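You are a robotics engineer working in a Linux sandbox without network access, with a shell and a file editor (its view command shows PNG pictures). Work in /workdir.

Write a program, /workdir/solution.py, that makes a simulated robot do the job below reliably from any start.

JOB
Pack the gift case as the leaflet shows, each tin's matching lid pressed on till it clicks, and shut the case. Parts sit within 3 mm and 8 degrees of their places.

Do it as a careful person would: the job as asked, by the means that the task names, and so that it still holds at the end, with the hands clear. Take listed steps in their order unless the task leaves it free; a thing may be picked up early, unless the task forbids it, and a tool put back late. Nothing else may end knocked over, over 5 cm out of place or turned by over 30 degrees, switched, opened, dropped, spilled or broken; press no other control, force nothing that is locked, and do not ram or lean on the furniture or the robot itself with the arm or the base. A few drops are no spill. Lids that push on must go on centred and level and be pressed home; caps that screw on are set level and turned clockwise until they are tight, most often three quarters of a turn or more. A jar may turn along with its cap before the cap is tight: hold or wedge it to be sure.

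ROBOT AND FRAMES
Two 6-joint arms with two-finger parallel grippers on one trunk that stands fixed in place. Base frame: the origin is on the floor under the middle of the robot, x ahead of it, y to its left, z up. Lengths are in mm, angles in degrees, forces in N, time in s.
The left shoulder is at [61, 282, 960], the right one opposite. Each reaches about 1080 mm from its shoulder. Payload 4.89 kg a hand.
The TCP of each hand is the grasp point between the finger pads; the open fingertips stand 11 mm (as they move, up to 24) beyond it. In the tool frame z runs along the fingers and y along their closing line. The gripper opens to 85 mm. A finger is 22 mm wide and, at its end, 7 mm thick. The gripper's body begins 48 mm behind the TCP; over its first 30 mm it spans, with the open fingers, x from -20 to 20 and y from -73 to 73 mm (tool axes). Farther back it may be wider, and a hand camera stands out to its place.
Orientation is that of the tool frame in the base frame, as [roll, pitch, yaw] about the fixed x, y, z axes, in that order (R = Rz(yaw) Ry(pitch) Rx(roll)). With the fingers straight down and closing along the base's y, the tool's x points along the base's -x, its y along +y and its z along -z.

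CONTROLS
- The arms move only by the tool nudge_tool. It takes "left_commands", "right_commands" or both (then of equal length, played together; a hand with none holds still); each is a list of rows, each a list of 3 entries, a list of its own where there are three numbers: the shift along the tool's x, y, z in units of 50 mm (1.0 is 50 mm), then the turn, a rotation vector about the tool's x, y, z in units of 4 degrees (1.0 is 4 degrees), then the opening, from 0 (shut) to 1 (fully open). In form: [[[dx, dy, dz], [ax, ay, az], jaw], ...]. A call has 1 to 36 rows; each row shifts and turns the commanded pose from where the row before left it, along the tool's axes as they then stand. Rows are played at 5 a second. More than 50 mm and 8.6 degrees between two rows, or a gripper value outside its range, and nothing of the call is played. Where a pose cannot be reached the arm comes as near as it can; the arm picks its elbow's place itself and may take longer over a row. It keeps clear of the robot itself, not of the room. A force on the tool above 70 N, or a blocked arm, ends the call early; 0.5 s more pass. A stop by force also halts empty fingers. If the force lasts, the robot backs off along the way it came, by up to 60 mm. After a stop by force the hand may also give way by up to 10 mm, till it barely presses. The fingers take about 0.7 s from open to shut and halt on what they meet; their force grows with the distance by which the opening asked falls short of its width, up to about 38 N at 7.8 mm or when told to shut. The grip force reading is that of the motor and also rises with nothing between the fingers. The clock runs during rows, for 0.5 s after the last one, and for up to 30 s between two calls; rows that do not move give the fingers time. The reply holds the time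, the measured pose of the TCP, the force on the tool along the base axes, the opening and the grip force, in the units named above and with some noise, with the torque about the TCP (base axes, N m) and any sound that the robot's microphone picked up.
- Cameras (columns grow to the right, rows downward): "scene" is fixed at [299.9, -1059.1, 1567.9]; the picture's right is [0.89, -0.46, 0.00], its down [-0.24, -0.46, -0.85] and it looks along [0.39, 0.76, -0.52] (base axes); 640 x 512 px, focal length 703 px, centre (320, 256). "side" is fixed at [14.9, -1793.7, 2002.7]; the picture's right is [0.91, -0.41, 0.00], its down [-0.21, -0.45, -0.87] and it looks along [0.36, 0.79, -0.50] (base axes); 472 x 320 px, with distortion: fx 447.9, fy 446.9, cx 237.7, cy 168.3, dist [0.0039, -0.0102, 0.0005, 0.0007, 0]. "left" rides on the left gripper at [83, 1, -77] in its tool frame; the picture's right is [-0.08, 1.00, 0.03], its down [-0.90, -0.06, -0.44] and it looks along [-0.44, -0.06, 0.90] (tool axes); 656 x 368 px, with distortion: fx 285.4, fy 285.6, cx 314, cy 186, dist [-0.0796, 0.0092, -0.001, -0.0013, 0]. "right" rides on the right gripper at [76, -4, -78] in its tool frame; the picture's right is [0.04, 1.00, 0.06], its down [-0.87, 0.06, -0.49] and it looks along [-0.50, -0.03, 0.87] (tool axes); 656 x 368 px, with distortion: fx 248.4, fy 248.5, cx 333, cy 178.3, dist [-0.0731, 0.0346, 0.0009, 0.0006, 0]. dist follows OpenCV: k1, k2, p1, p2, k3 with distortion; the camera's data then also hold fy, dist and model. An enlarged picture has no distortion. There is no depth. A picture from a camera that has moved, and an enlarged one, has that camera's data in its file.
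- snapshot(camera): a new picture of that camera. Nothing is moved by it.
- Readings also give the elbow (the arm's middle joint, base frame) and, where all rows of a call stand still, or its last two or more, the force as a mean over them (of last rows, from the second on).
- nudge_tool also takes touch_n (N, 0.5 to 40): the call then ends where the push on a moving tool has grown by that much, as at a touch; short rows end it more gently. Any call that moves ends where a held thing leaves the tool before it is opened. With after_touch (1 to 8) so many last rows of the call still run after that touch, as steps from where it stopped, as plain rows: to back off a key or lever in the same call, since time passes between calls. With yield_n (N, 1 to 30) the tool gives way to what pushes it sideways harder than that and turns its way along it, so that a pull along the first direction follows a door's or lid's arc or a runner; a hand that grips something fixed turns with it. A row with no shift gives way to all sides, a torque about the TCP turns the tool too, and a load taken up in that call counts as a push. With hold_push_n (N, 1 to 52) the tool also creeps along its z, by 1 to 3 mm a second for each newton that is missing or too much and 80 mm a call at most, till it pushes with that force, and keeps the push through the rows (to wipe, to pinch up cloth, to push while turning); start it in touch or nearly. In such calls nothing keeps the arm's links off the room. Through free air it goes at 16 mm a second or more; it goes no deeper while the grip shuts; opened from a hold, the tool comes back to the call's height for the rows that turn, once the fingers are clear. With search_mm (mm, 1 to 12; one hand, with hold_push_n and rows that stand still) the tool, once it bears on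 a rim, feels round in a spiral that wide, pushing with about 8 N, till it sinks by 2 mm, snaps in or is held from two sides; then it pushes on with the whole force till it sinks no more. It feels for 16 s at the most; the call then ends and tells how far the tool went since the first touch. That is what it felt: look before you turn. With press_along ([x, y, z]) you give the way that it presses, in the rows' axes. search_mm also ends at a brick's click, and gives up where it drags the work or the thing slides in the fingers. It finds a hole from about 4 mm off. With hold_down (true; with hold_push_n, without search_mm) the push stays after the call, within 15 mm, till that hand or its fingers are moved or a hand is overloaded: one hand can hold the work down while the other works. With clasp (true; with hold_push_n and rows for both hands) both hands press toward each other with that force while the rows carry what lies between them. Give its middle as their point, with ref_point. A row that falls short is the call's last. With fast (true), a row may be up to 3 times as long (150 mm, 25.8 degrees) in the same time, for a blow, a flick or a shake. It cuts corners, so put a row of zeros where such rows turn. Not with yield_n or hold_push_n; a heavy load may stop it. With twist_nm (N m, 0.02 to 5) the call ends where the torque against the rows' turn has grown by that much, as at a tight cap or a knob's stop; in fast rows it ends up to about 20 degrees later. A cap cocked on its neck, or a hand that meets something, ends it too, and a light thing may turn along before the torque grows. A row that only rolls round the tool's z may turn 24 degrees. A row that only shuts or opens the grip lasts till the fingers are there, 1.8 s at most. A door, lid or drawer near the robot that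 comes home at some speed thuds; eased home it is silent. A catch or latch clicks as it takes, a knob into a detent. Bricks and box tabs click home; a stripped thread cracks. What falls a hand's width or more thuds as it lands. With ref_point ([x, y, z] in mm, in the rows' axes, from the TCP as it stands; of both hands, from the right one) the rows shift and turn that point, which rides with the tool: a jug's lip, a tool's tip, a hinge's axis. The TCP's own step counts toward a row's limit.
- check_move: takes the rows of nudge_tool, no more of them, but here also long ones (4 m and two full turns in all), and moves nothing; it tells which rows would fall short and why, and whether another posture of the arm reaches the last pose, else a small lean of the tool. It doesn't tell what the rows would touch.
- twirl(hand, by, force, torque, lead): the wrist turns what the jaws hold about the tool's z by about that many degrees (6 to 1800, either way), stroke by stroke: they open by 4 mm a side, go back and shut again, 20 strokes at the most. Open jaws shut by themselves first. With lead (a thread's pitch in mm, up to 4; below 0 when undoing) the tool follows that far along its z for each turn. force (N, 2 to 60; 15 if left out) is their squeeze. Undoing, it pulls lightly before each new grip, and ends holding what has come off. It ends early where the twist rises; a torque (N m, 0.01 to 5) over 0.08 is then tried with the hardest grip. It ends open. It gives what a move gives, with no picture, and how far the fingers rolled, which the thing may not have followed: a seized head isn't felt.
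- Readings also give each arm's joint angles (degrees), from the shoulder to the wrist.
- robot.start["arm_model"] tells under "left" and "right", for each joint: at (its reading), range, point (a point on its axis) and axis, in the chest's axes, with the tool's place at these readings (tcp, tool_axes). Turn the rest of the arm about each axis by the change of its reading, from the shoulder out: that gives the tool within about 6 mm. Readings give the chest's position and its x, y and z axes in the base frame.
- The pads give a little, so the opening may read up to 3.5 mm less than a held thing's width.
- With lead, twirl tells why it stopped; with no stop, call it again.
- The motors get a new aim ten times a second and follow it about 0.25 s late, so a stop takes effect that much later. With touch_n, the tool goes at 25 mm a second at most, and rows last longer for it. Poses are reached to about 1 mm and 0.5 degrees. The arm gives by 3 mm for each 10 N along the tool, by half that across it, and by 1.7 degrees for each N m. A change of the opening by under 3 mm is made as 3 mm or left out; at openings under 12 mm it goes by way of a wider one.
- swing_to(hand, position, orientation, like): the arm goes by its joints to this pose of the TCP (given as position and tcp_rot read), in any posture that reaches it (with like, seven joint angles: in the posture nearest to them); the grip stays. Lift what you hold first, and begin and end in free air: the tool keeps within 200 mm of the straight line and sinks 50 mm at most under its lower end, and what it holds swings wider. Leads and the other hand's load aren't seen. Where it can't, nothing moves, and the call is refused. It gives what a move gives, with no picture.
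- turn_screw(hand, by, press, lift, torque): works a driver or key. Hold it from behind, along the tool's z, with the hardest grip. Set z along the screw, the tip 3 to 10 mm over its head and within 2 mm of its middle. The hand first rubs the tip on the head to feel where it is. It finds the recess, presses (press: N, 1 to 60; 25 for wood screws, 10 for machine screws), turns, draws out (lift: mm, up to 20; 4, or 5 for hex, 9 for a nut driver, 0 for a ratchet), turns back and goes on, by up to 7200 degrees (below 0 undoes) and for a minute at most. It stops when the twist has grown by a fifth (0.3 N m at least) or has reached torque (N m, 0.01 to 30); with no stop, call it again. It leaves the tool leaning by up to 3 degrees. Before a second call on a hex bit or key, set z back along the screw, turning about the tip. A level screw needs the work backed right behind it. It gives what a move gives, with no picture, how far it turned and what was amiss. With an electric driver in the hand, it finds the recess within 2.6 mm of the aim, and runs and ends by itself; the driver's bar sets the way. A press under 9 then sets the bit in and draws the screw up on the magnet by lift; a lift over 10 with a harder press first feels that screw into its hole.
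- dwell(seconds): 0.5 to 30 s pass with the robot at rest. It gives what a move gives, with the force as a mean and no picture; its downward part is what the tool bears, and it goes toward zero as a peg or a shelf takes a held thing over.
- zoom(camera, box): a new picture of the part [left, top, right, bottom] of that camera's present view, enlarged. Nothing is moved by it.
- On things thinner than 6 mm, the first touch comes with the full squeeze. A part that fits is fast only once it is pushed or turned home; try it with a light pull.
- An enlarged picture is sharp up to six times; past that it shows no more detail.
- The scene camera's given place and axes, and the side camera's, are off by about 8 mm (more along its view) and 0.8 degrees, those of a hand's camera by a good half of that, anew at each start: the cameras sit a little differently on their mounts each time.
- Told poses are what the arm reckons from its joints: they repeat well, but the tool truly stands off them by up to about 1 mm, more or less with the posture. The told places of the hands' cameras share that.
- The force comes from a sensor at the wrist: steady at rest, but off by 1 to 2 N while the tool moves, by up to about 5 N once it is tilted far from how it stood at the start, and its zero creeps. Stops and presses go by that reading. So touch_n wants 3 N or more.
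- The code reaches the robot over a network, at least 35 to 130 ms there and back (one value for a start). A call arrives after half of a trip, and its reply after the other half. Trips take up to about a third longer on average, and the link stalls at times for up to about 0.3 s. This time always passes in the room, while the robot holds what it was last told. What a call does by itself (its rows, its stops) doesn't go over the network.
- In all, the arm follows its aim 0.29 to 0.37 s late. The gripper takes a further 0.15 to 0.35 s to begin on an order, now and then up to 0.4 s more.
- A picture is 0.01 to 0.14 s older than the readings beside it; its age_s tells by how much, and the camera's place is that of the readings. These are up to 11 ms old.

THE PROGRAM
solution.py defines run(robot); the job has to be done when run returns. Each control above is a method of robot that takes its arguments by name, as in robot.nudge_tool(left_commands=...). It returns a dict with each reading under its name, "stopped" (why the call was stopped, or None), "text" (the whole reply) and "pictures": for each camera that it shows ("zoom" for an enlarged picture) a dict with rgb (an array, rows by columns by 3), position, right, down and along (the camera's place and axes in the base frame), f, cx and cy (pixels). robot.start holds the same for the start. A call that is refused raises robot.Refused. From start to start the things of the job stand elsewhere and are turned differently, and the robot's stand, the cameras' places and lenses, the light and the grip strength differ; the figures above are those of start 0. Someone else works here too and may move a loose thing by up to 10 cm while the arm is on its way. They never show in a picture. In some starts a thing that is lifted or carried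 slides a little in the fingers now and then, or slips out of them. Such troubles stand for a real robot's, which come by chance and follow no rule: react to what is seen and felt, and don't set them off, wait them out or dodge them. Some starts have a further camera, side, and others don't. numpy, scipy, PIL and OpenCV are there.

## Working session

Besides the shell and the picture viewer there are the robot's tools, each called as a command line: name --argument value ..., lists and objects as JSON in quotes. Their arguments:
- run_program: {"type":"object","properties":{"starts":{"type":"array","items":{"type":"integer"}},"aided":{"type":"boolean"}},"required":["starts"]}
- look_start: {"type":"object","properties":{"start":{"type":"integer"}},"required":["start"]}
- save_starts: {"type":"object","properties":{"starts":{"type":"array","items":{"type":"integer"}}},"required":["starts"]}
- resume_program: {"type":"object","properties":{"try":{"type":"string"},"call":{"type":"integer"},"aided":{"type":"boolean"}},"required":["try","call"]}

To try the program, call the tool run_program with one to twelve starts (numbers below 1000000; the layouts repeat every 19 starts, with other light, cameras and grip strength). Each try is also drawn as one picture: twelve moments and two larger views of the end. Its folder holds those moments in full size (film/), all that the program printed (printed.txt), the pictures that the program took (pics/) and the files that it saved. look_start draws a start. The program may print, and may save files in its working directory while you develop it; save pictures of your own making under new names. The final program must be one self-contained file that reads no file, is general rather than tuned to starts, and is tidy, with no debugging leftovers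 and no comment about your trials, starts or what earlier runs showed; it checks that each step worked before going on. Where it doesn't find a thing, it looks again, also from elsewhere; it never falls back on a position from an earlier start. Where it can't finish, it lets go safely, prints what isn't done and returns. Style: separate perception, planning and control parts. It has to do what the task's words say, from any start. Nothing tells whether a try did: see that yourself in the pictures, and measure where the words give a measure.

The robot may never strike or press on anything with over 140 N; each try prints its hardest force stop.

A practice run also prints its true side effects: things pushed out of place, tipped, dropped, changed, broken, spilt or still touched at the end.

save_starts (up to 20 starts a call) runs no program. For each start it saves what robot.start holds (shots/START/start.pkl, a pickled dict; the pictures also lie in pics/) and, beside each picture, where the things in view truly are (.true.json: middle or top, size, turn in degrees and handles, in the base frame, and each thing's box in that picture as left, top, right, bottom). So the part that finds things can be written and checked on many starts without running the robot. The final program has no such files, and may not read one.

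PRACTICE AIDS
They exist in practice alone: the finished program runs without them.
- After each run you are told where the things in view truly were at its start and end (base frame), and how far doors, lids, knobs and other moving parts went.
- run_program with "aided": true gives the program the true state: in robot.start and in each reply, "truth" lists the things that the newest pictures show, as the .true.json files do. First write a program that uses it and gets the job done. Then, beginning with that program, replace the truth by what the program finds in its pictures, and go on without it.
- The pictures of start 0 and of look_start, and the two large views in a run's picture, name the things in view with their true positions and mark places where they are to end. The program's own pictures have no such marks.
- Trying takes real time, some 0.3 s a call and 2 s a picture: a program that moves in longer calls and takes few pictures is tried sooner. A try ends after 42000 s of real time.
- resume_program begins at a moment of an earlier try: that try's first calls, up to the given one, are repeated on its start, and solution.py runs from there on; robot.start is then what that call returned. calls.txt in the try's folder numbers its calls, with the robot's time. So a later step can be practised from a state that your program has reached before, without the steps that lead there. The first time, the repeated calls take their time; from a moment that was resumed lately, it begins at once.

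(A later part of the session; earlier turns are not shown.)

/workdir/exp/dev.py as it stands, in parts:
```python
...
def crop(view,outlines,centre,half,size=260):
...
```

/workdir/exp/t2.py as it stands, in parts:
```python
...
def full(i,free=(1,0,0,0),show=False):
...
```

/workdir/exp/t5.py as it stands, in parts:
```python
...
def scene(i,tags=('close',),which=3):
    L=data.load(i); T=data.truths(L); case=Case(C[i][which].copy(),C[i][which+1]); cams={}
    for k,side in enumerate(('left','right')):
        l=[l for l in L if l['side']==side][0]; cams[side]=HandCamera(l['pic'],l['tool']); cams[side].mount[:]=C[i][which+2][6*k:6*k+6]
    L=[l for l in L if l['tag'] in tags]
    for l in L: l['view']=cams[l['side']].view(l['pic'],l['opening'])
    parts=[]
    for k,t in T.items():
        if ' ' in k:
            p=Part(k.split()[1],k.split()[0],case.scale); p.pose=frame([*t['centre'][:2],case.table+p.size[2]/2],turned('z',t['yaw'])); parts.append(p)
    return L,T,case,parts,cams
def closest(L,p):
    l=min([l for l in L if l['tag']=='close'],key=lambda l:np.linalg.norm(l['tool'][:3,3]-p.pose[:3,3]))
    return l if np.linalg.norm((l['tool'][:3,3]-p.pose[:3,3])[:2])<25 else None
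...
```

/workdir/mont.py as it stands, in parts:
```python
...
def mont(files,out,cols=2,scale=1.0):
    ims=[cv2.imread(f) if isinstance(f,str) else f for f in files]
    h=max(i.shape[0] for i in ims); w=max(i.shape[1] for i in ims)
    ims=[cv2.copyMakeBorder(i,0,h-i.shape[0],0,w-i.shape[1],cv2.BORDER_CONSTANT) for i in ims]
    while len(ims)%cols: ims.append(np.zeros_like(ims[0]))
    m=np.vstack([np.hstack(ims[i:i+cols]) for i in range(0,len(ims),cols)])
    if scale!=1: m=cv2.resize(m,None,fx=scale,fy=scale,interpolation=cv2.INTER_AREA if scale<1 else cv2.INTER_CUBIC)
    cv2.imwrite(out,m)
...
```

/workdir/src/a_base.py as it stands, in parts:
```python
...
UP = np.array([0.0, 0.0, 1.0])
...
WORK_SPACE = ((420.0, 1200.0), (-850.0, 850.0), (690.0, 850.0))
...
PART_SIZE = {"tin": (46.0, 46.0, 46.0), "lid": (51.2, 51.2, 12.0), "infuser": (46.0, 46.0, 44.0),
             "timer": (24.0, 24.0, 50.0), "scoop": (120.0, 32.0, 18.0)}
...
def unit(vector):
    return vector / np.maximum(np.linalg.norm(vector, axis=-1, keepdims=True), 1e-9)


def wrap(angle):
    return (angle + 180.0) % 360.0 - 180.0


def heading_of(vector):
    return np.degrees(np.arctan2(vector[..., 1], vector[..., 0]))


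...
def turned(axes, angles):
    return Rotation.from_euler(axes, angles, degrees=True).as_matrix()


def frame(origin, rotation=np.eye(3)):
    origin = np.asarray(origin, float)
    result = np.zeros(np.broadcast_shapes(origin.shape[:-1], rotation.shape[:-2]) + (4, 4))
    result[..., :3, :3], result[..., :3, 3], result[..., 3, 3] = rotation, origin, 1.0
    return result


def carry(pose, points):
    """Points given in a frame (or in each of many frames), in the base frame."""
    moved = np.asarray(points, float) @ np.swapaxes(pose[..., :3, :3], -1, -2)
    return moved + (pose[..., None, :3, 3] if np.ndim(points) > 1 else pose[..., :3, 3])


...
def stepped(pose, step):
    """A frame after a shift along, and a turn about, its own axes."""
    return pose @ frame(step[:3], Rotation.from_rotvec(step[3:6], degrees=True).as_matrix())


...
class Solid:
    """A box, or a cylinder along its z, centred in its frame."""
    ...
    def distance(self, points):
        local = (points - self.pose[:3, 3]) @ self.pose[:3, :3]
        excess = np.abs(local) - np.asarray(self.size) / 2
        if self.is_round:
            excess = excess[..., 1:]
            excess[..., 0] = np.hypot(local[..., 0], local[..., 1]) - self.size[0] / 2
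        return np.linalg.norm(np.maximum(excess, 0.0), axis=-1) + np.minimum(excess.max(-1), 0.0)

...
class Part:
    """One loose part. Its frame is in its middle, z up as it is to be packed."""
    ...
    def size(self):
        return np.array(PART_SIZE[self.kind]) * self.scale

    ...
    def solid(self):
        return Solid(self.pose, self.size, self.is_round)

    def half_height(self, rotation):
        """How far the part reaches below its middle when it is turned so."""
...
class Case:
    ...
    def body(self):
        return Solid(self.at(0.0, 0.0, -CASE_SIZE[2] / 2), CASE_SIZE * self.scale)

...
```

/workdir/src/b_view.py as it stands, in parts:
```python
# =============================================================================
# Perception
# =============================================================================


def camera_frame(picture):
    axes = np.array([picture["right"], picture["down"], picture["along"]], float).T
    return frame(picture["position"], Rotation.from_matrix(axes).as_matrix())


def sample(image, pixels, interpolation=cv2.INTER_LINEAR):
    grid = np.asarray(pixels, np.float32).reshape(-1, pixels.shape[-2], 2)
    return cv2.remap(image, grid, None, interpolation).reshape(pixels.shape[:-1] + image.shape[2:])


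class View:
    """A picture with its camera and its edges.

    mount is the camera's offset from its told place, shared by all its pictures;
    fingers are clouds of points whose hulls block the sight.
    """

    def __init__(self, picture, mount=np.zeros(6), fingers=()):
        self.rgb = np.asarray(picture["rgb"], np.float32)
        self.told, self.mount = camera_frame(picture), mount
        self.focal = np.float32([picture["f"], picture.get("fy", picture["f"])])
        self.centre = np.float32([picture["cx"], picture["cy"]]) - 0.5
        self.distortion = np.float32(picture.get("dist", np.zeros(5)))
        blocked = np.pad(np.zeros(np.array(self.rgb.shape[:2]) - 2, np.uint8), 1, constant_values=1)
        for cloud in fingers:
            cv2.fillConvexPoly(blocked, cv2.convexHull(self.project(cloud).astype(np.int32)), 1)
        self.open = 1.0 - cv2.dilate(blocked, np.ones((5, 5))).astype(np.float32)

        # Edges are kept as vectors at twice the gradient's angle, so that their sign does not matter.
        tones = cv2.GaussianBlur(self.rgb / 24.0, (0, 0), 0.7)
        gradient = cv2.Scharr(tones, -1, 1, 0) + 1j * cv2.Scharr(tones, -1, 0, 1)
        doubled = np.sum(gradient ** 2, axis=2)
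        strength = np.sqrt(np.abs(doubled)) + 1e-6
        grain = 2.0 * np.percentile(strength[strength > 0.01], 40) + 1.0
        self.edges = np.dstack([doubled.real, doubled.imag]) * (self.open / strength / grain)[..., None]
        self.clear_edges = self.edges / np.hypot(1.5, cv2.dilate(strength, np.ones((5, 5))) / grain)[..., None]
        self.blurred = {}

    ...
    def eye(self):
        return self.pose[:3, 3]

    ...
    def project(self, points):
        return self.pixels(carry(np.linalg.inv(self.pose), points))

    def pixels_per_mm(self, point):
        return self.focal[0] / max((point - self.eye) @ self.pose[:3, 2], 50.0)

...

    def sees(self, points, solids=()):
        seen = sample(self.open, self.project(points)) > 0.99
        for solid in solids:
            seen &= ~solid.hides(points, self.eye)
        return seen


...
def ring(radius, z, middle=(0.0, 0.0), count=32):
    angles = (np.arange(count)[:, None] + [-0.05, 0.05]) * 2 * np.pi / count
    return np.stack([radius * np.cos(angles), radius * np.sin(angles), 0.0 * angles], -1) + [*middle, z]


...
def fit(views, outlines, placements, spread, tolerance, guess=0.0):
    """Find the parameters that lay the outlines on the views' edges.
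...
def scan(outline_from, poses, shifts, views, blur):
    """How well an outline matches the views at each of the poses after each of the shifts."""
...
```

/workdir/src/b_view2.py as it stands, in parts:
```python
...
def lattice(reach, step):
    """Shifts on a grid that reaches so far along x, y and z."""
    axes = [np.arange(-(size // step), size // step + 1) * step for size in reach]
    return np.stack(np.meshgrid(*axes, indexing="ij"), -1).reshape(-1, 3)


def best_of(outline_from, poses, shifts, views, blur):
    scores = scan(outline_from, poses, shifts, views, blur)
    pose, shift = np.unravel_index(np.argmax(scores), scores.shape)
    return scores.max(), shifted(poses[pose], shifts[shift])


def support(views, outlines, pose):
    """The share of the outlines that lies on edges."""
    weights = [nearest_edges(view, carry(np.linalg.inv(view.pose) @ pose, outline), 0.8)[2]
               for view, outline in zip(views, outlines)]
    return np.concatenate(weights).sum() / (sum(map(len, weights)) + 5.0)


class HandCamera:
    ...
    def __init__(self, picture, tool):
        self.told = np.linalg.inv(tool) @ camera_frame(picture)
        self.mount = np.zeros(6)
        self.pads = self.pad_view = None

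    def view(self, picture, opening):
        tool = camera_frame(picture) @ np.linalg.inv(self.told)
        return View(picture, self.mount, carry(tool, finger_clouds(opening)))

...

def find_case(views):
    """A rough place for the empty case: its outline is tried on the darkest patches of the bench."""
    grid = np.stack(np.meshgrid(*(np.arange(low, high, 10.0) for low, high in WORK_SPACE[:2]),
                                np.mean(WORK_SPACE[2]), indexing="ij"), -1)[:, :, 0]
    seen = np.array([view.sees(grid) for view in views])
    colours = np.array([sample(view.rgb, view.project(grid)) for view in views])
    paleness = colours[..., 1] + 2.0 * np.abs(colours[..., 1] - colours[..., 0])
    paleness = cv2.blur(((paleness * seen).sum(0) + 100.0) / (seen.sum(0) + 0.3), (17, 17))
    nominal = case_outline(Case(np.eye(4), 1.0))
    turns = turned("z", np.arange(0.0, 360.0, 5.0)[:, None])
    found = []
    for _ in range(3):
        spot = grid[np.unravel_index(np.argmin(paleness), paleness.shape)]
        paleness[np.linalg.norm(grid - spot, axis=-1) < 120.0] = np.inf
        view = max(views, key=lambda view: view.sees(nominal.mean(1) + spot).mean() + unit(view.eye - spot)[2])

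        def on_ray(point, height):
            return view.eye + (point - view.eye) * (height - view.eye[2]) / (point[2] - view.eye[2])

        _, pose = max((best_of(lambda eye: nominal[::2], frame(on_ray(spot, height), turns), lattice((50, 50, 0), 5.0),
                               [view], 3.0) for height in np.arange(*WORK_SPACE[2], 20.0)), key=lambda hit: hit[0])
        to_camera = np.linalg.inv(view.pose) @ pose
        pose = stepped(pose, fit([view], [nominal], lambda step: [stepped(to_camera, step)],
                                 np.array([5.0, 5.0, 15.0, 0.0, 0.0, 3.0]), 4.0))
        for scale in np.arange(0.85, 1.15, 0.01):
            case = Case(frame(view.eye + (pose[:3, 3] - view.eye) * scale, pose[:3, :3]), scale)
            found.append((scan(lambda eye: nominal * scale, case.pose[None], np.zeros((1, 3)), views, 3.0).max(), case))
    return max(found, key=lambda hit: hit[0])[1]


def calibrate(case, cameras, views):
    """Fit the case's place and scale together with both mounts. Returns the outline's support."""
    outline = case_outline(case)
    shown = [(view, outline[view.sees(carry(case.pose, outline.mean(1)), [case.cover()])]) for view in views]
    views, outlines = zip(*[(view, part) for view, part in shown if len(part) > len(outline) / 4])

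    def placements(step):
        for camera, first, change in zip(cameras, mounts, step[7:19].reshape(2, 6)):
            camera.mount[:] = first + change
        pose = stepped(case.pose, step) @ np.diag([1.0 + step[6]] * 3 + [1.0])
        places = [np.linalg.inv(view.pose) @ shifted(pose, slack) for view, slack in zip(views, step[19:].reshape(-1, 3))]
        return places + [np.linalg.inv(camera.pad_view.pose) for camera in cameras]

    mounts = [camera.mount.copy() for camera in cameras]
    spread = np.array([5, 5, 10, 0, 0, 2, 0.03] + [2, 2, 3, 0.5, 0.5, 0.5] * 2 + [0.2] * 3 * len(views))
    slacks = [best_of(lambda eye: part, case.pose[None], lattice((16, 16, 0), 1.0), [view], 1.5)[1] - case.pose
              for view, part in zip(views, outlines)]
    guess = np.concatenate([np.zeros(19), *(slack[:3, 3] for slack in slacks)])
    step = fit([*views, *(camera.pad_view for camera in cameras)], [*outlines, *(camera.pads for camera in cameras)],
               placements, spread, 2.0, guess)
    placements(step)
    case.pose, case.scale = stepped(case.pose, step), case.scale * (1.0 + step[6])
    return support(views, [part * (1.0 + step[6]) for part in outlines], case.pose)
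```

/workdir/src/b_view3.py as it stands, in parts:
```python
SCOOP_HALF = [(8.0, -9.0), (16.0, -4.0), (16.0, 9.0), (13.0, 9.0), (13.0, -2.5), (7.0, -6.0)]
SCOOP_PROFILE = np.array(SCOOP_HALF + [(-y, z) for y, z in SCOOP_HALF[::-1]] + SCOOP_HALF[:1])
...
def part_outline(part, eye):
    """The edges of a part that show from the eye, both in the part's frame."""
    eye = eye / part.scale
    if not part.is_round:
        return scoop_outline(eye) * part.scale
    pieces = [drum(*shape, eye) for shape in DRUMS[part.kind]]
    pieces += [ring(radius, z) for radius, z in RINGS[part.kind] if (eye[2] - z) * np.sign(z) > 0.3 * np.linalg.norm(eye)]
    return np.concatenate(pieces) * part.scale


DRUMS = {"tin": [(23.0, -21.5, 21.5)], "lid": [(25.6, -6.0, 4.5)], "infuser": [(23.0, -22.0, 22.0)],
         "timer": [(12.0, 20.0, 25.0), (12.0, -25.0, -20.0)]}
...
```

View /workdir/view/m.png

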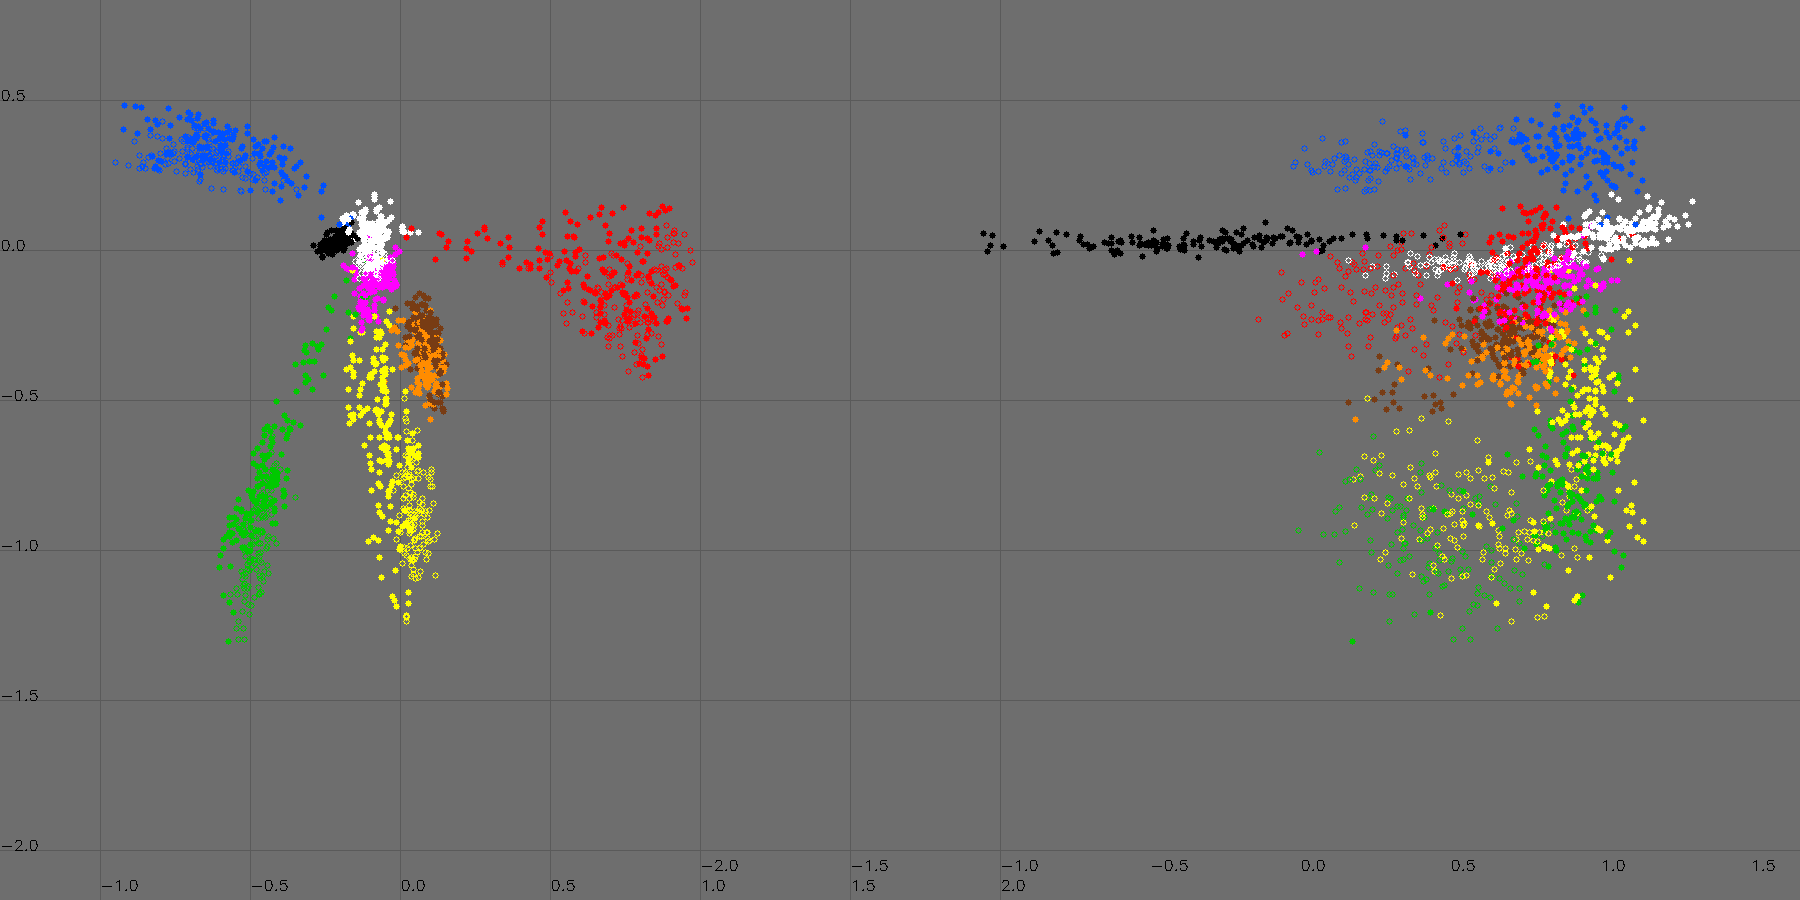

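```bash
cd /workdir && python - <<'EOF'
s=open('src/b_view3.py').read()
i=s.index('DRUMS = {'); s=s[:i]
s='''# Round parts are drums (radius, low, high) with rings (radius, z) on their ends.
DRUMS = {"tin": [(23.0, -21.5, 21.2)], "lid": [(25.5, -6.0, 4.5)], "infuser": [(23.0, -22.0, 21.8)],
         "timer": [(12.0, 20.0, 24.6), (12.0, -24.6, -20.0)]}
RINGS = {"tin": [(19.7, 23.0)], "lid": [(20.6, 6.0), (23.5, -6.0)], "infuser": [(22.0, 22.0)], "timer": []}
'''+s+'''def part_surface(part):
    """Patches of a part's surface as (points, normals, colour), in the part's frame."""
    radius, top = PART_SIZE[part.kind][1] / 2, PART_SIZE[part.kind][2] / 2
    around = ring(1.0, 0.0, count=12).mean(1)

    def wall(heights, colour, inset=0.0):
        return [((around * (radius - inset) + UP * z) * part.scale, around, colour) for z in heights]

    def end(side, colour):
        return [((around * radius * 0.6 + UP * side * top) * part.scale, UP * side, colour)]

    if part.kind == "tin":
        return wall((0.0, 13.0, 17.0), part.colour) + end(1, "foil") + end(-1, part.colour)
    if part.kind == "lid":
        return wall((0.0,), part.colour) + end(1, part.colour) + end(-1, part.colour)
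    if part.kind == "infuser":
        return wall((0.0,), "foil") + end(1, "steel") + end(-1, "foil")
    if part.kind == "timer":
        return wall((-12.0,), "sand", 9.0) + end(1, "wooden") + end(-1, "wooden")
    spine = np.linspace([-54.0, 0.0, -2.0], [54.0, 0.0, -2.0], 12) * part.scale
    return [(spine, normal, "wooden") for normal in np.roll(around[::3], 1, axis=1)]


def colour_match(part, pose, views, solids):
    """The share of the part's surface in sight that has the colour it should have."""
    agreeing, total = 0.0, 0.5
    for view, (points, normals, colour) in itertools.product(views, part_surface(part)):
        points = carry(pose, points)
        facing = np.sum(unit(view.eye - points) * (normals @ pose[:3, :3].T), 1)
        weight = np.maximum(facing - 0.15, 0.0) * view.sees(points, solids)
        agreeing += weight @ sample(view.likeness(colour), view.project(points))
        total += weight.sum()
    return agreeing / total


def shown_outlines(part, pose, views, solids):
    outlines = [part_outline(part, carry(np.linalg.inv(pose), view.eye)) for view in views]
    return [outline[view.sees(carry(pose, outline.mean(1)), solids)] for view, outline in zip(views, outlines)]


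def fit_part(part, pose, views, solids, spread, axes=np.eye(3), tolerance=2.0):
    """Refine a part's pose, which may change by about spread along and about the axes. Returns match and pose."""
    pivot = frame(pose[:3, 3], axes)
    within = np.linalg.inv(pivot) @ pose
    to_cameras = np.linalg.inv([view.pose for view in views])
    step = fit(views, shown_outlines(part, pose, views, solids),
               lambda step: to_cameras @ stepped(pivot, step) @ within, np.array(spread), tolerance)
    pose = stepped(pivot, step) @ within
    edges = support(views, shown_outlines(part, pose, views, solids), pose)
    return edges * min(1.0, colour_match(part, pose, views, solids) / 0.7), pose


def promise(part, places, views):
    """For each place, how much of the part's colour and how many edges the views show around it."""
    total, seen = np.zeros((2, len(places)))
    for view in views:
        blur = 0.3 * part.size[1] * view.pixels_per_mm(np.append(view.eye[:2], places[0, 2]))
        edges = np.maximum(np.linalg.norm(view.clear_edges, axis=2) - 0.4, 0.0)
        colour, edges = (cv2.GaussianBlur(image, (0, 0), blur) for image in (view.likeness(part.colour), edges))
        pixels = view.project(places)
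        total += sample(colour * edges / (edges + 0.03) * view.open, pixels)
        seen += sample(view.open, pixels)
    return total / (seen + 0.5)


def search(part, rotations, places, views, solids, spread):
    """The best match and pose for a part among the rotations at the places."""
    places = places[np.all([solid.distance(places) > 0.0 for solid in solids], axis=0)]
    scores = promise(part, places, views)
    places = places[scores >= max(0.5 * scores.max(), np.sort(scores)[-6000:][0])]
    tiles = np.unique(places // 50.0, axis=0, return_inverse=True)[1].ravel()
    hits = []
    for group in (places[tiles == tile] for tile in range(tiles.max() + 1)):
        middle = group.mean(0)
        near = [view for view in views if view.sees(group).mean() > 0.3]
        near = sorted(near, key=lambda view: np.linalg.norm(view.eye - middle))[:4]
        if near:
            score, pose = best_of(lambda eye: part_outline(part, eye), frame(middle, rotations), group - middle, near, 2.0)
            hits.append((score * colour_match(part, pose, near, solids), pose, near))
    hits.sort(key=lambda hit: -hit[0])
    return best(fit_part(part, pose, near, solids, spread) for _, pose, near in hits[:6])


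def best(hits):
    return max(hits, key=lambda hit: hit[0], default=(0.0, None))


def search_bench(part, rotations, table, views, solids, region=WORK_SPACE):
    """Search for a part that rests on the bench."""
    xs, ys = np.meshgrid(*(np.arange(low, high, 4.0) for low, high in region[:2]))
    places = np.column_stack([xs.ravel(), ys.ravel(), np.full(xs.size, table + part.half_height(rotations[0]))])
    return search(part, rotations, places, views, solids, (3.0, 3.0, 0.2, 0.0, 0.0, 5.0))


'''
open('src/b_view3.py','w').write(s)
s=open('src/b_view.py').read()
s=s.replace('''def sample(image, pixels, interpolation=cv2.INTER_LINEAR):
    grid = np.asarray(pixels, np.float32).reshape(-1, pixels.shape[-2], 2)
    return cv2.remap(image, grid, None, interpolation).reshape(pixels.shape[:-1] + image.shape[2:])
''','''def sample(image, pixels, interpolation=cv2.INTER_LINEAR):
    count = pixels.size // 2
    grid = np.zeros((count // 256 + 1, 256, 2), np.float32)
    grid.reshape(-1)[:pixels.size] = pixels.ravel()
    values = cv2.remap(image, grid, None, interpolation).reshape((-1,) + image.shape[2:])
    return values[:count].reshape(pixels.shape[:-1] + image.shape[2:])


def ramp(values, zero, one):
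    return np.clip((values - zero) / (one - zero), 0.0, 1.0)
''')
s=s.replace('''# =============================================================================


def camera_frame''','''# =============================================================================

# Colours are judged against the insert's foam, by the logarithms of red and blue over green.
FOAM_TINT = np.float32([0.1, 0.0, -0.02])
# Hue, its spread, and the saturation from which it counts.
HUES = {"red": (-10, 18, 0.15), "wooden": (-62, 10, 0.13), "yellow": (-85, 10, 0.22), "green": (-112, 10, 0.22),
        "sand": (-140, 22, 0.1), "blue": (150, 15, 0.15)}


def camera_frame''')
s=s.replace("mount=np.zeros(6), fingers=()):","mount=np.zeros(6), foam=np.ones(3), fingers=()):").replace("self.told, self.mount = camera_frame(picture), mount","self.told, self.mount, self.foam = camera_frame(picture), mount, foam").replace("self.blurred = {}","self.blurred, self.likenesses = {}, {}")
s=s.replace('''    def sees(self''','''    def likeness(self, colour):
        """For each pixel, from 0 to 1, how much it looks like the colour."""
        if not self.likenesses:
            tones = np.log((cv2.blur(self.rgb, (2, 2)) + 1.0) / np.float32(self.foam)) + FOAM_TINT
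            chroma = tones[..., ::2] - tones[..., 1:2]
            hue, saturation, light = heading_of(chroma), np.linalg.norm(chroma, axis=2), tones.max(2)
            for name, (middle, spread, least) in HUES.items():
                self.likenesses[name] = (np.exp(-0.5 * (wrap(hue - middle) / spread) ** 2)
                                         * ramp(saturation, least, 2 * least) * ramp(light, -0.8, -0.4))
            grey = ramp(saturation, 0.3, 0.17)
            self.likenesses.update(white=ramp(saturation, 0.25, 0.12) * ramp(light, 0.0, 0.35),
                                   foil=grey * ramp(light, -0.3, 0.1), steel=grey * ramp(light, 0.55, 0.15))
        return self.likenesses[colour]

    def sees(self''')
open('src/b_view.py','w').write(s)
s=open('src/b_view2.py').read()
s=s.replace("self.mount = np.zeros(6)\n","self.mount, self.foam = np.zeros(6), np.ones(3)\n").replace("View(picture, self.mount, carry","View(picture, self.mount, self.foam, carry")
s=s.replace('''

def find_case(views):''','''
    def find_foam(self, case, views):
        """Measure the colour that the insert has to this camera."""
        spots = carry(case.pose, np.array([(x, y, 0) for x in (-99, -33, 33, 99) for y in (-38, 25, 87)]) * case.scale)
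        colours = [sample(view.rgb, view.project(spots))[view.sees(spots, case.walls())] for view in views]
        self.foam[:] = np.median(np.concatenate(colours), axis=0)


def find_case(views):''').replace("outline.mean(1)), [case.cover()])","outline.mean(1)), case.walls())")
open('src/b_view2.py','w').write(s)
s=open('src/a_base.py').read()
s=s.rstrip()+'''

    def walls(self):
        """The cover's sides; its top is a clear window."""
        cover = self.cover()
        return [Solid(cover.pose @ frame(cover.size * axis * side), cover.size * (1.0 - 0.98 * axis))
                for axis in np.eye(3)[:2] for side in (-0.49, 0.49)]


'''
open('src/a_base.py','w').write(s)
s=open('exp/t5.py').read()
s=s.replace("    L=[l for l in L if l['tag'] in tags]\n","    for side,c in cams.items(): c.find_foam(case,[c.view(l['pic'],l['opening']) for l in L if l['tag']=='survey' and l['side']==side])\n    L=[l for l in L if l['tag'] in tags]\n").replace("p=Part(k.split()[1],k.split()[0],case.scale)","p=Part(k.split()[1],{'sand':'wooden','bamboo':'wooden'}.get(k.split()[0],k.split()[0]),case.scale)")
open('exp/t5.py','w').write(s)
EOF
cd exp && cat > t7.py <<'EOF'
from t5 import *
for i in map(int,sys.argv[1:]):
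    L,T,case,parts,cams=scene(i,('survey',),0); V=[l['view'] for l in L]; t=time.time()
    parts.sort(key=lambda p:(p.colour=='white',p.colour in('steel','wooden')))
    found=[]; out=[]
    for p in parts:
        R=turned('z',np.arange(0,1 if p.is_round else 180,6.)[:,None]); sol=[case.body(),*case.walls()]+[o.solid() for o in found]
        m,P=search_bench(p,R,case.table,V,sol)
        e=np.linalg.norm(P[:3,3]-p.pose[:3,3])
        m2,P2=search_bench(p,R,case.table,V,sol+[Solid(p.pose,p.size+20,p.is_round)])
        found.append(p); out.append('%s%s %d/%d%s'%(p.colour[0],p.kind[0],m*100,m2*100,' ERR%.0f'%e if e>2.5 else ''))
    print(i,' '.join(out),'%.0fs'%((time.time()-t)/2),flush=True)
EOF
export OMP_NUM_THREADS=1 OPENBLAS_NUM_THREADS=1; (python t7.py 0 1 2 3 4 5 6 7 8 > a.txt 2>&1 & python t7.py 9 10 11 12 13 14 15 16 17 18 > b.txt 2>&1; wait); cat a.txt b.txt
```

```text
0 gt 52/14 rt 58/16 yt 15/15 ERR133 bt 62/17 gl 49/5 ERR3 rl 60/4 yl 53/24 bl 54/1 si 65/28 wt 58/21 ws 51/24 wt 55/28 wl 54/31 8s
1 gt 58/21 rt 68/23 yt 49/20 bt 58/23 gl 41/2 ERR3 rl 56/15 yl 43/18 ERR4 bl 62/0 si 63/33 wt 17/17 ERR592 ws 60/27 wt 58/22 wl 45/33 ERR3 8s
2 gt 48/15 rt 50/19 yt 45/21 bt 56/22 gl 50/3 rl 28/11 yl 54/9 bl 45/1 si 53/30 wt 51/14 ws 46/20 wt 43/26 wl 47/30 9s
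3 gt 55/18 rt 58/21 yt 49/15 bt 19/19 ERR453 gl 38/2 rl 55/0 yl 29/14 bl 59/5 si 60/27 wt 59/12 ws 54/13 wt 47/29 wl 50/30 8s
4 gt 50/15 rt 57/16 yt 46/12 bt 25/25 ERR793 gl 51/19 rl 59/24 yl 52/17 bl 64/14 si 53/21 wt 55/17 ws 53/10 wt 48/24 wl 58/24 8s
5 gt 47/24 rt 54/19 yt 50/14 bt 56/20 gl 43/11 rl 61/14 yl 53/9 bl 60/5 si 53/18 wt 17/17 ERR572 ws 55/22 wt 56/35 wl 52/26 7s
6 gt 56/11 rt 62/20 yt 55/15 bt 60/20 gl 48/3 rl 57/13 yl 52/20 bl 61/2 si 60/29 wt 56/25 ws 60/22 wt 57/34 wl 56/30 8s
7 gt 51/15 rt 51/19 yt 47/17 bt 51/16 gl 40/2 ERR3 rl 30/8 ERR3 yl 50/6 bl 38/0 si 51/24 wt 57/18 ws 35/3 ERR4 wt 44/24 wl 48/29 8s
8 gt 55/16 rt 64/18 yt 19/15 ERR11 bt 54/22 gl 46/22 rl 63/18 yl 56/12 bl 40/1 ERR3 si 57/28 wt 58/15 ws 48/19 wt 54/28 wl 52/31 8s
9 gt 47/13 rt 58/27 yt 54/17 bt 56/20 gl 46/9 rl 49/21 yl 44/20 bl 53/11 si 57/26 wt 12/12 ERR533 ws 39/29 wt 56/30 wl 46/41 7s
10 gt 55/14 rt 59/13 yt 53/14 bt 53/16 gl 47/5 ERR3 rl 61/1 yl 46/21 ERR3 bl 57/0 ERR3 si 56/27 wt 18/18 ERR525 ws 37/18 wt 56/36 ERR3 wl 53/27 6s
11 gt 46/16 rt 47/13 yt 45/11 bt 50/19 gl 39/2 rl 61/2 yl 43/16 bl 44/1 si 52/29 wt 55/16 ws 42/12 wt 47/25 wl 57/25 8s
12 gt 61/14 rt 58/24 yt 45/25 bt 58/26 gl 44/8 ERR4 rl 58/11 yl 36/6 bl 55/1 ERR4 si 53/31 wt 60/25 ws 58/13 wt 54/29 wl 46/38 ERR4 8s
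13 gt 52/16 rt 53/14 yt 21/13 ERR9 bt 63/13 gl 44/4 ERR3 rl 54/1 yl 50/17 bl 51/1 si 51/17 wt 57/12 ws 43/39 ERR3 wt 49/30 wl 61/29 7s
14 gt 54/16 rt 63/14 yt 50/19 bt 64/22 gl 45/1 rl 64/2 yl 51/17 bl 66/0 si 56/27 wt 54/10 ws 43/0 wt 46/24 wl 60/31 9s
15 gt 50/17 rt 55/18 yt 18/18 ERR1120 bt 60/21 gl 47/6 rl 51/11 yl 51/23 bl 44/5 si 55/29 wt 31/17 ERR6 ws 50/23 wt 49/21 wl 31/28 ERR5 8s
16 gt 54/14 rt 67/17 yt 51/18 bt 55/19 gl 53/3 rl 60/0 yl 51/16 bl 36/5 si 56/27 wt 12/12 ERR622 ws 49/38 wt 53/40 wl 53/27 9s
17 gt 49/17 rt 61/27 yt 51/16 bt 57/15 gl 51/4 rl 29/3 ERR3 yl 51/5 bl 49/3 si 59/27 wt 13/13 ERR446 ws 40/15 ERR5 wt 47/29 wl 50/28 8s
18 gt 45/16 rt 57/14 yt 44/16 bt 57/19 gl 47/4 rl 55/4 yl 30/16 bl 57/3 si 54/28 wt 18/18 ERR556 ws 56/14 wt 52/35 wl 58/42 7s
```

```bash
cd /workdir && python - <<'EOF'
s=open('src/b_view3.py').read()
s=s.replace('''    pivot = frame(pose[:3, 3], axes)
''','''    shifts = lattice(2.0 * np.array(spread[:3]), 1.2) @ axes.T
    _, pose = best_of(lambda eye: part_outline(part, eye), pose[None], shifts, views, 0.7)
    pivot = frame(pose[:3, 3], axes)
''').replace("tolerance=2.0","tolerance=1.2").replace("max(0.5 * scores.max(), np.sort(scores)[-6000:][0])","max(0.15 * scores.max(), np.sort(scores)[-8000:][0])")
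open('src/b_view3.py','w').write(s)
EOF
cd exp && cat > t8.py <<'EOF'
from t5 import *
A={}
for i in range(0,19,2):
    L,T,case,parts,cams=scene(i,('survey','close'),0); V=[l['view'] for l in L if l['tag']=='survey']
    for p in parts:
        near=sorted([v for v in V if v.sees(p.pose[None,:3,3])[0]],key=lambda v:np.linalg.norm(v.eye-p.pose[:3,3]))[:4]; sol=[case.body(),*case.walls()]; r=[]
        if closest(L,p) is None: continue
        for vs in(near,[closest(L,p)['view']]):
            m,P=fit_part(p,p.pose,vs,sol,(3,3,.2,0,0,5)); r+=[support(vs,shown_outlines(p,P,vs,sol),P),colour_match(p,P,vs,sol),np.linalg.norm((P-p.pose)[:3,3])]
        A.setdefault(str(p),[]).append(r)
for k,a in A.items(): print(k,np.mean(a,0),np.min(a,0)[[0,1,3,4]],np.max(a,0)[[2,5]])
EOF
python t8.py
```

```text
green tin [0.53 0.94 0.57 0.71 0.94 0.83] [0.46 0.9  0.68 0.9 ] [1.2  1.43]
red tin [0.6  0.92 0.67 0.73 0.9  1.05] [0.51 0.86 0.66 0.82] [1.77 1.79]
yellow tin [0.51 0.92 0.81 0.68 0.9  0.84] [0.46 0.89 0.57 0.84] [1.81 1.55]
blue tin [0.57 0.9  0.65 0.72 0.92 1.01] [0.54 0.83 0.65 0.9 ] [1.08 2.46]
white tin [0.54 0.97 1.11 0.64 0.95 1.03] [0.47 0.88 0.56 0.95] [2.76 1.42]
green lid [0.5  0.84 1.93 0.67 0.63 0.76] [0.46 0.72 0.57 0.36] [4.36 1.72]
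red lid [0.59 0.79 0.84 0.76 0.82 0.73] [0.46 0.43 0.71 0.57] [2.17 1.47]
yellow lid [0.54 0.71 1.04 0.7  0.66 0.97] [0.51 0.4  0.58 0.21] [1.51 1.68]
blue lid [0.56 0.79 1.43 0.7  0.62 0.98] [0.46 0.57 0.58 0.24] [3.05 1.94]
white lid [0.54 0.97 0.85 0.76 0.95 0.68] [0.43 0.95 0.57 0.94] [2.5  1.28]
steel infuser [0.56 0.82 0.73 0.58 0.83 0.67] [0.53 0.73 0.52 0.73] [1.45 0.97]
wooden timer [0.56 0.81 0.63 0.69 0.79 0.64] [0.52 0.55 0.63 0.61] [1.19 1.25]
wooden scoop [0.54 0.75 0.84 0.65 0.73 0.86] [0.49 0.52 0.56 0.49] [1.72 2.15]
```

```bash
cd /workdir/exp && python - <<'EOF'
from t5 import *
ims=[]
for i,name in((12,'green lid'),(12,'white tin'),(18,'white lid'),(18,'green tin')):
    L,T,case,parts,cams=scene(i,('survey','close'),0); V=[l['view'] for l in L if l['tag']=='survey']
    p=[p for p in parts if str(p)==name][0]
    near=sorted([v for v in V if v.sees(p.pose[None,:3,3])[0]],key=lambda v:np.linalg.norm(v.eye-p.pose[:3,3]))[:4]; sol=[case.body(),*case.walls()]
    m,P=fit_part(p,p.pose,near,sol,(3,3,.2,0,0,5)); print(m,(P-p.pose)[:3,3])
    for v,o in zip(near,shown_outlines(p,P,near,sol)):
        ims.append(crop(v,[carry(P,o)],P[:3,3],45,220)); v.rgb=np.dstack([np.linalg.norm(v.clear_edges,axis=2)*255]*3); ims.append(crop(v,[carry(P,o)],P[:3,3],45,220))
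mont.mont(ims,'../view/m.png',8,1)
EOF
```

```text
0.5693898078265297 [ 0.63 -0.38  0.01]
0.5649818601106299 [1.68 0.67 0.14]
0.5883824303588171 [-0.06 -0.01  0.19]
0.4590096228005862 [0.28 0.69 0.01]
```

View /workdir/view/m.png

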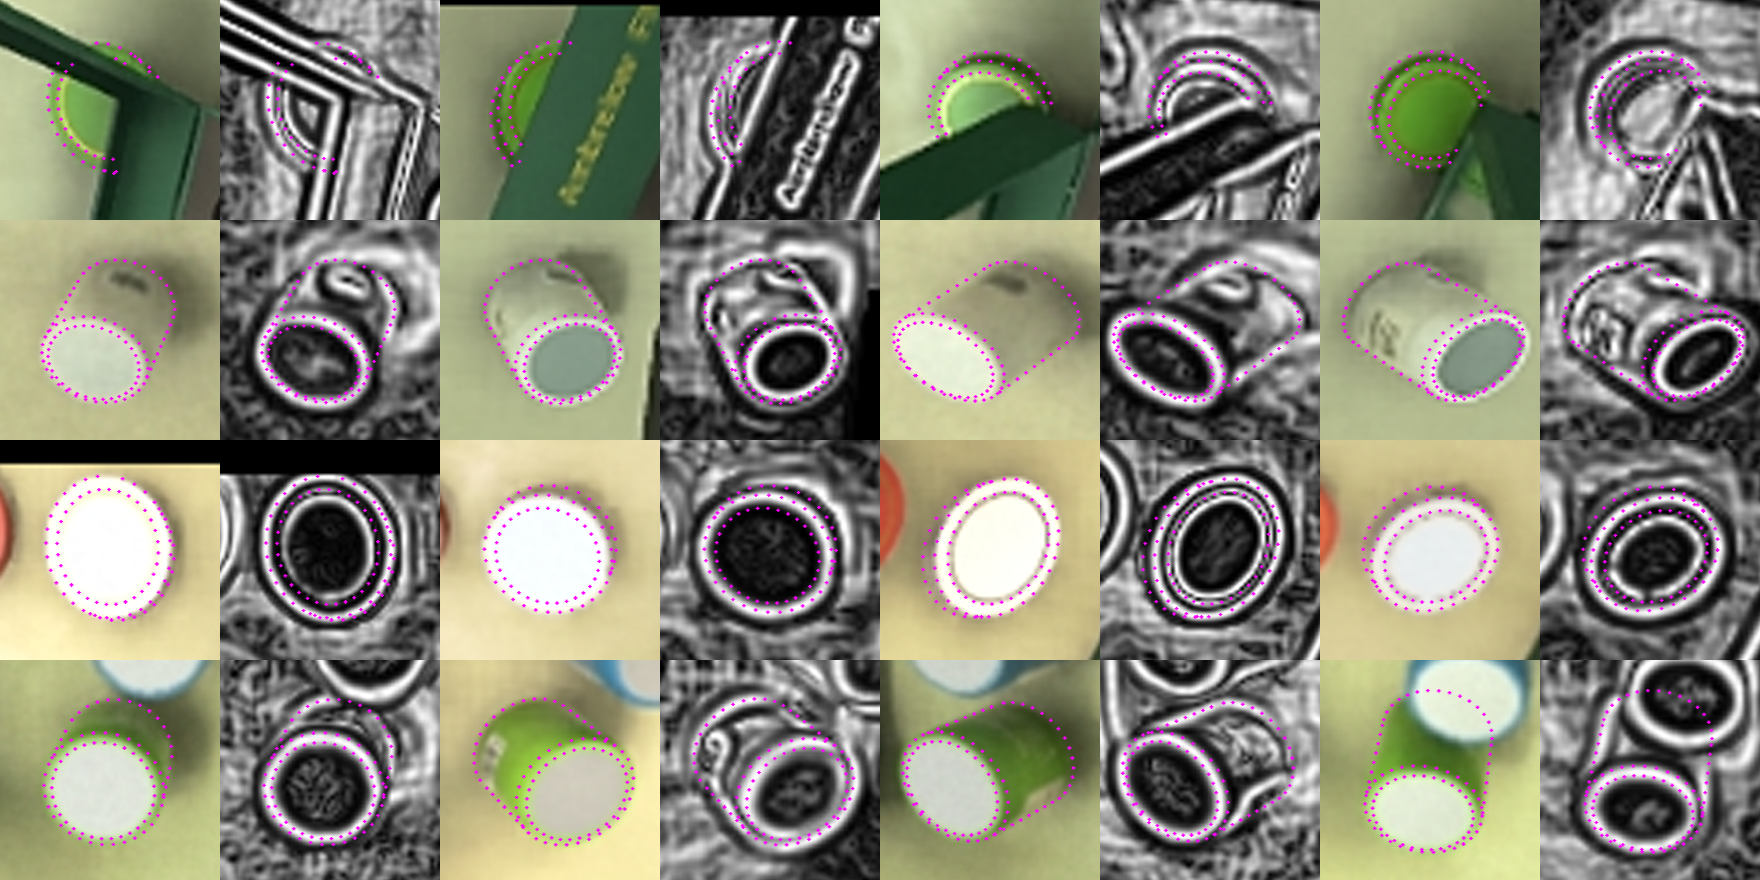

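```bash
cd /workdir && python - <<'EOF'
s=open('src/b_view3.py').read()
s=s.replace('''    pieces += [ring(radius, z) for radius, z in RINGS[part.kind] if (eye[2] - z) * np.sign(z) > 0.3 * np.linalg.norm(eye)]
''','''    if np.linalg.norm(eye) < RING_SIGHT:
        pieces += [ring(radius, z) for radius, z in RINGS[part.kind] if unit(eye - UP * z)[2] * np.sign(z) > 0.3]
''').replace('SCOOP_HALF =','RING_SIGHT = 280.0\nSCOOP_HALF =')
open('src/b_view3.py','w').write(s)
s=open('src/b_view.py').read()
s=s.replace('''        tones = cv2.GaussianBlur(self.rgb / 24.0, (0, 0), 0.7)
''','''        tones = cv2.GaussianBlur(self.rgb - 0.5 * self.rgb.mean(2, keepdims=True), (0, 0), 0.7) / 12.0
''').replace('(-10, 18, 0.15)','(-10, 18, 0.12)').replace('(-112, 10, 0.22)','(-112, 10, 0.18)').replace('(150, 15, 0.15)','(150, 15, 0.12)')
open('src/b_view.py','w').write(s)
s=open('exp/t7.py').read()
s=s.replace("        found.append(p);","""        def ms(P):
            near=sorted([v for v in V if v.sees(P[None,:3,3])[0]],key=lambda v:np.linalg.norm(v.eye-P[:3,3]))[:4]
            if not near: return [0,0,0,0]
            return [support(near,shown_outlines(p,P,near,sol),P),scan(lambda e:part_outline(p,e),P[None],np.zeros((1,3)),near,1).max(),colour_match(p,P,near,sol),len(near)]
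        if e>2.5 or m<m2*1.6: print('   ',p,'%.0f'%e,np.array(ms(P)),np.array(ms(P2)),P2[:3,3].round(),T['leaflet']['centre'])
        found.append(p);""").replace("print(i,' '.join(out)","print(i")
open('exp/t7.py','w').write(s)
EOF
cd exp; export OMP_NUM_THREADS=1 OPENBLAS_NUM_THREADS=1; python t8.py; (python t7.py 0 1 2 3 4 5 6 7 8 > a.txt 2>&1 & python t7.py 9 10 11 12 13 14 15 16 17 18 > b.txt 2>&1; wait); cat a.txt b.txt
```

```text
green tin [0.48 0.94 1.25 0.73 0.94 0.82] [0.43 0.88 0.7  0.9 ] [1.9  1.46]
red tin [0.52 0.92 1.31 0.74 0.9  1.05] [0.41 0.87 0.69 0.82] [2.44 1.85]
yellow tin [0.51 0.92 0.81 0.71 0.9  0.82] [0.41 0.89 0.62 0.84] [1.51 1.53]
blue tin [0.53 0.91 1.   0.73 0.92 0.97] [0.49 0.83 0.67 0.9 ] [2.51 2.16]
white tin [0.62 0.97 1.01 0.65 0.95 1.03] [0.59 0.89 0.58 0.95] [2.41 1.41]
green lid [0.74 0.88 0.74 0.7  0.68 0.73] [0.64 0.75 0.6  0.42] [1.62 1.41]
red lid [0.77 0.8  0.85 0.77 0.82 0.74] [0.67 0.49 0.72 0.57] [1.81 1.48]
yellow lid [0.77 0.71 0.83 0.73 0.66 0.98] [0.7  0.4  0.63 0.2 ] [1.41 1.74]
blue lid [0.74 0.82 0.96 0.71 0.65 0.99] [0.66 0.6  0.63 0.32] [2.26 1.99]
white lid [0.7  0.97 0.72 0.75 0.95 0.67] [0.66 0.95 0.58 0.94] [1.31 1.28]
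steel infuser [0.5  0.82 0.89 0.59 0.83 0.68] [0.43 0.73 0.51 0.73] [1.87 1.  ]
wooden timer [0.6  0.81 0.63 0.72 0.79 0.64] [0.57 0.55 0.66 0.6 ] [1.13 1.29]
wooden scoop [0.57 0.75 0.69 0.68 0.73 0.82] [0.53 0.51 0.58 0.49] [1.68 1.82]
0 18s
    yellow lid 0 [0.66 0.68 0.62 3.  ] [0 0 0 0] [1097.  730.  742.] [1112.0, -59.0, 878.0]
1 16s
    yellow tin 1 [0.44 0.62 0.94 3.  ] [0.31 0.25 0.64 4.  ] [ 904. -249.  754.] [1145.0, -134.0, 860.0]
    steel infuser 1 [0.44 0.48 0.86 3.  ] [0.4  0.23 0.5  2.  ] [1121. -151.  753.] [1145.0, -134.0, 860.0]
    white tin 1 [0.48 0.35 0.81 4.  ] [0.35 0.16 0.99 4.  ] [1086. -190.  754.] [1145.0, -134.0, 860.0]
2 17s
3 16s
    green tin 1 [0.44 0.58 0.94 4.  ] [0.28 0.11 0.71 1.  ] [1066. -412.  762.] [1032.0, -466.0, 865.0]
    red tin 2 [0.45 0.54 0.95 4.  ] [0.29 0.11 0.73 1.  ] [1059. -448.  762.] [1032.0, -466.0, 865.0]
4 12s
    green tin 3 [0.43 0.52 0.89 4.  ] [0.34 0.3  0.8  2.  ] [ 593. -536.  750.] [1065.0, -518.0, 871.0]
    red tin 3 [0.43 0.51 0.87 4.  ] [0.32 0.37 0.45 4.  ] [ 697. -477.  750.] [1065.0, -518.0, 871.0]
5 15s
6 12s
7 13s
8 13s
    red tin 0 [0.52 0.56 0.92 4.  ] [0.33 0.15 0.76 1.  ] [1155. -348.  752.] [1108.0, -395.0, 857.0]
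9 10s
10 12s
    steel infuser 1 [0.42 0.57 0.77 4.  ] [0.34 0.24 0.84 1.  ] [ 890. -848.  766.] [1083.0, -249.0, 870.0]
11 14s
    green tin 3 [0.58 0.55 0.93 4.  ] [0.18 0.07 0.64 3.  ] [ 584. -299.  764.] [1044.0, -587.0, 872.0]
    yellow tin 1 [0.48 0.61 0.93 4.  ] [0.36 0.29 0.7  2.  ] [ 540. -596.  764.] [1044.0, -587.0, 872.0]
    steel infuser 1 [0.48 0.39 0.74 4.  ] [0.39 0.17 0.67 1.  ] [1151. -670.  763.] [1044.0, -587.0, 872.0]
12 13s
    wooden scoop 3 [0.44 0.5  0.87 4.  ] [0.45 0.31 0.57 1.  ] [1135. -237.  747.] [1197.0, -123.0, 865.0]
13 13s
14 14s
    yellow tin 3 [0.43 0.49 0.86 4.  ] [0.4  0.33 0.41 1.  ] [ 515. -844.  757.] [1053.0, -425.0, 876.0]
15 13s
    wooden scoop 0 [0.53 0.48 0.87 4.  ] [0.42 0.36 0.64 4.  ] [1192. -340.  745.] [1235.0, -206.0, 875.0]
16 13s
17 14s
    steel infuser 0 [0.46 0.52 0.91 4.  ] [0.27 0.14 0.75 4.  ] [ 951. -399.  751.] [1015.0, -484.0, 869.0]
18 13s
```

```bash
cd /workdir && python - <<'EOF'
s=open('src/b_view3.py').read()
s=s.replace("    if np.linalg.norm(eye) < RING_SIGHT:\n","    if part.kind != \"lid\" or np.linalg.norm(eye) < FINE_SIGHT:\n").replace("RING_SIGHT","FINE_SIGHT")
s=s.replace('''    edges = support(views, shown_outlines(part, pose, views, solids), pose)
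    return edges * min(''','''    edges = support(views, shown_outlines(part, pose, views, solids), pose)
    return np.sqrt(edges * max(score, 0.0)) * min(''').replace("    _, pose = best_of(lambda eye: part_outline(part, eye), pose[None], shifts","    score, pose = best_of(lambda eye: part_outline(part, eye), pose[None], shifts")
open('src/b_view3.py','w').write(s)
EOF
cd exp && python - <<'EOF'
from t5 import *
ims=[]
for i,k in((4,1),(7,1)):
    L,T,case,parts,cams=scene(i,('leaflet',),0); v=L[k]['view']; t=T['leaflet']; W,D,H=t['size']
    F=frame([*t['centre'][:2],case.table],turned('z',t['yaw']))@frame([0,-D/2,0],turned('x',np.degrees(np.arctan2(H,D-4))))
    print(np.degrees(np.arctan2(H,D-4)),np.hypot(H,D)/W)
    u,w=np.meshgrid(np.linspace(-.55,.55,880),np.linspace(.85,-.05,720))
    ims.append(sample(v.rgb,v.project(carry(F,np.stack([u,w,0*u],-1)*W)),cv2.INTER_CUBIC).clip(0,255).astype(np.uint8)[...,::-1])
mont.mont(ims,'../view/m.png',2,1)
EOF
```

```text
54.549133928735934 0.7808871338710364
54.54240011467388 0.7791565380349281
```

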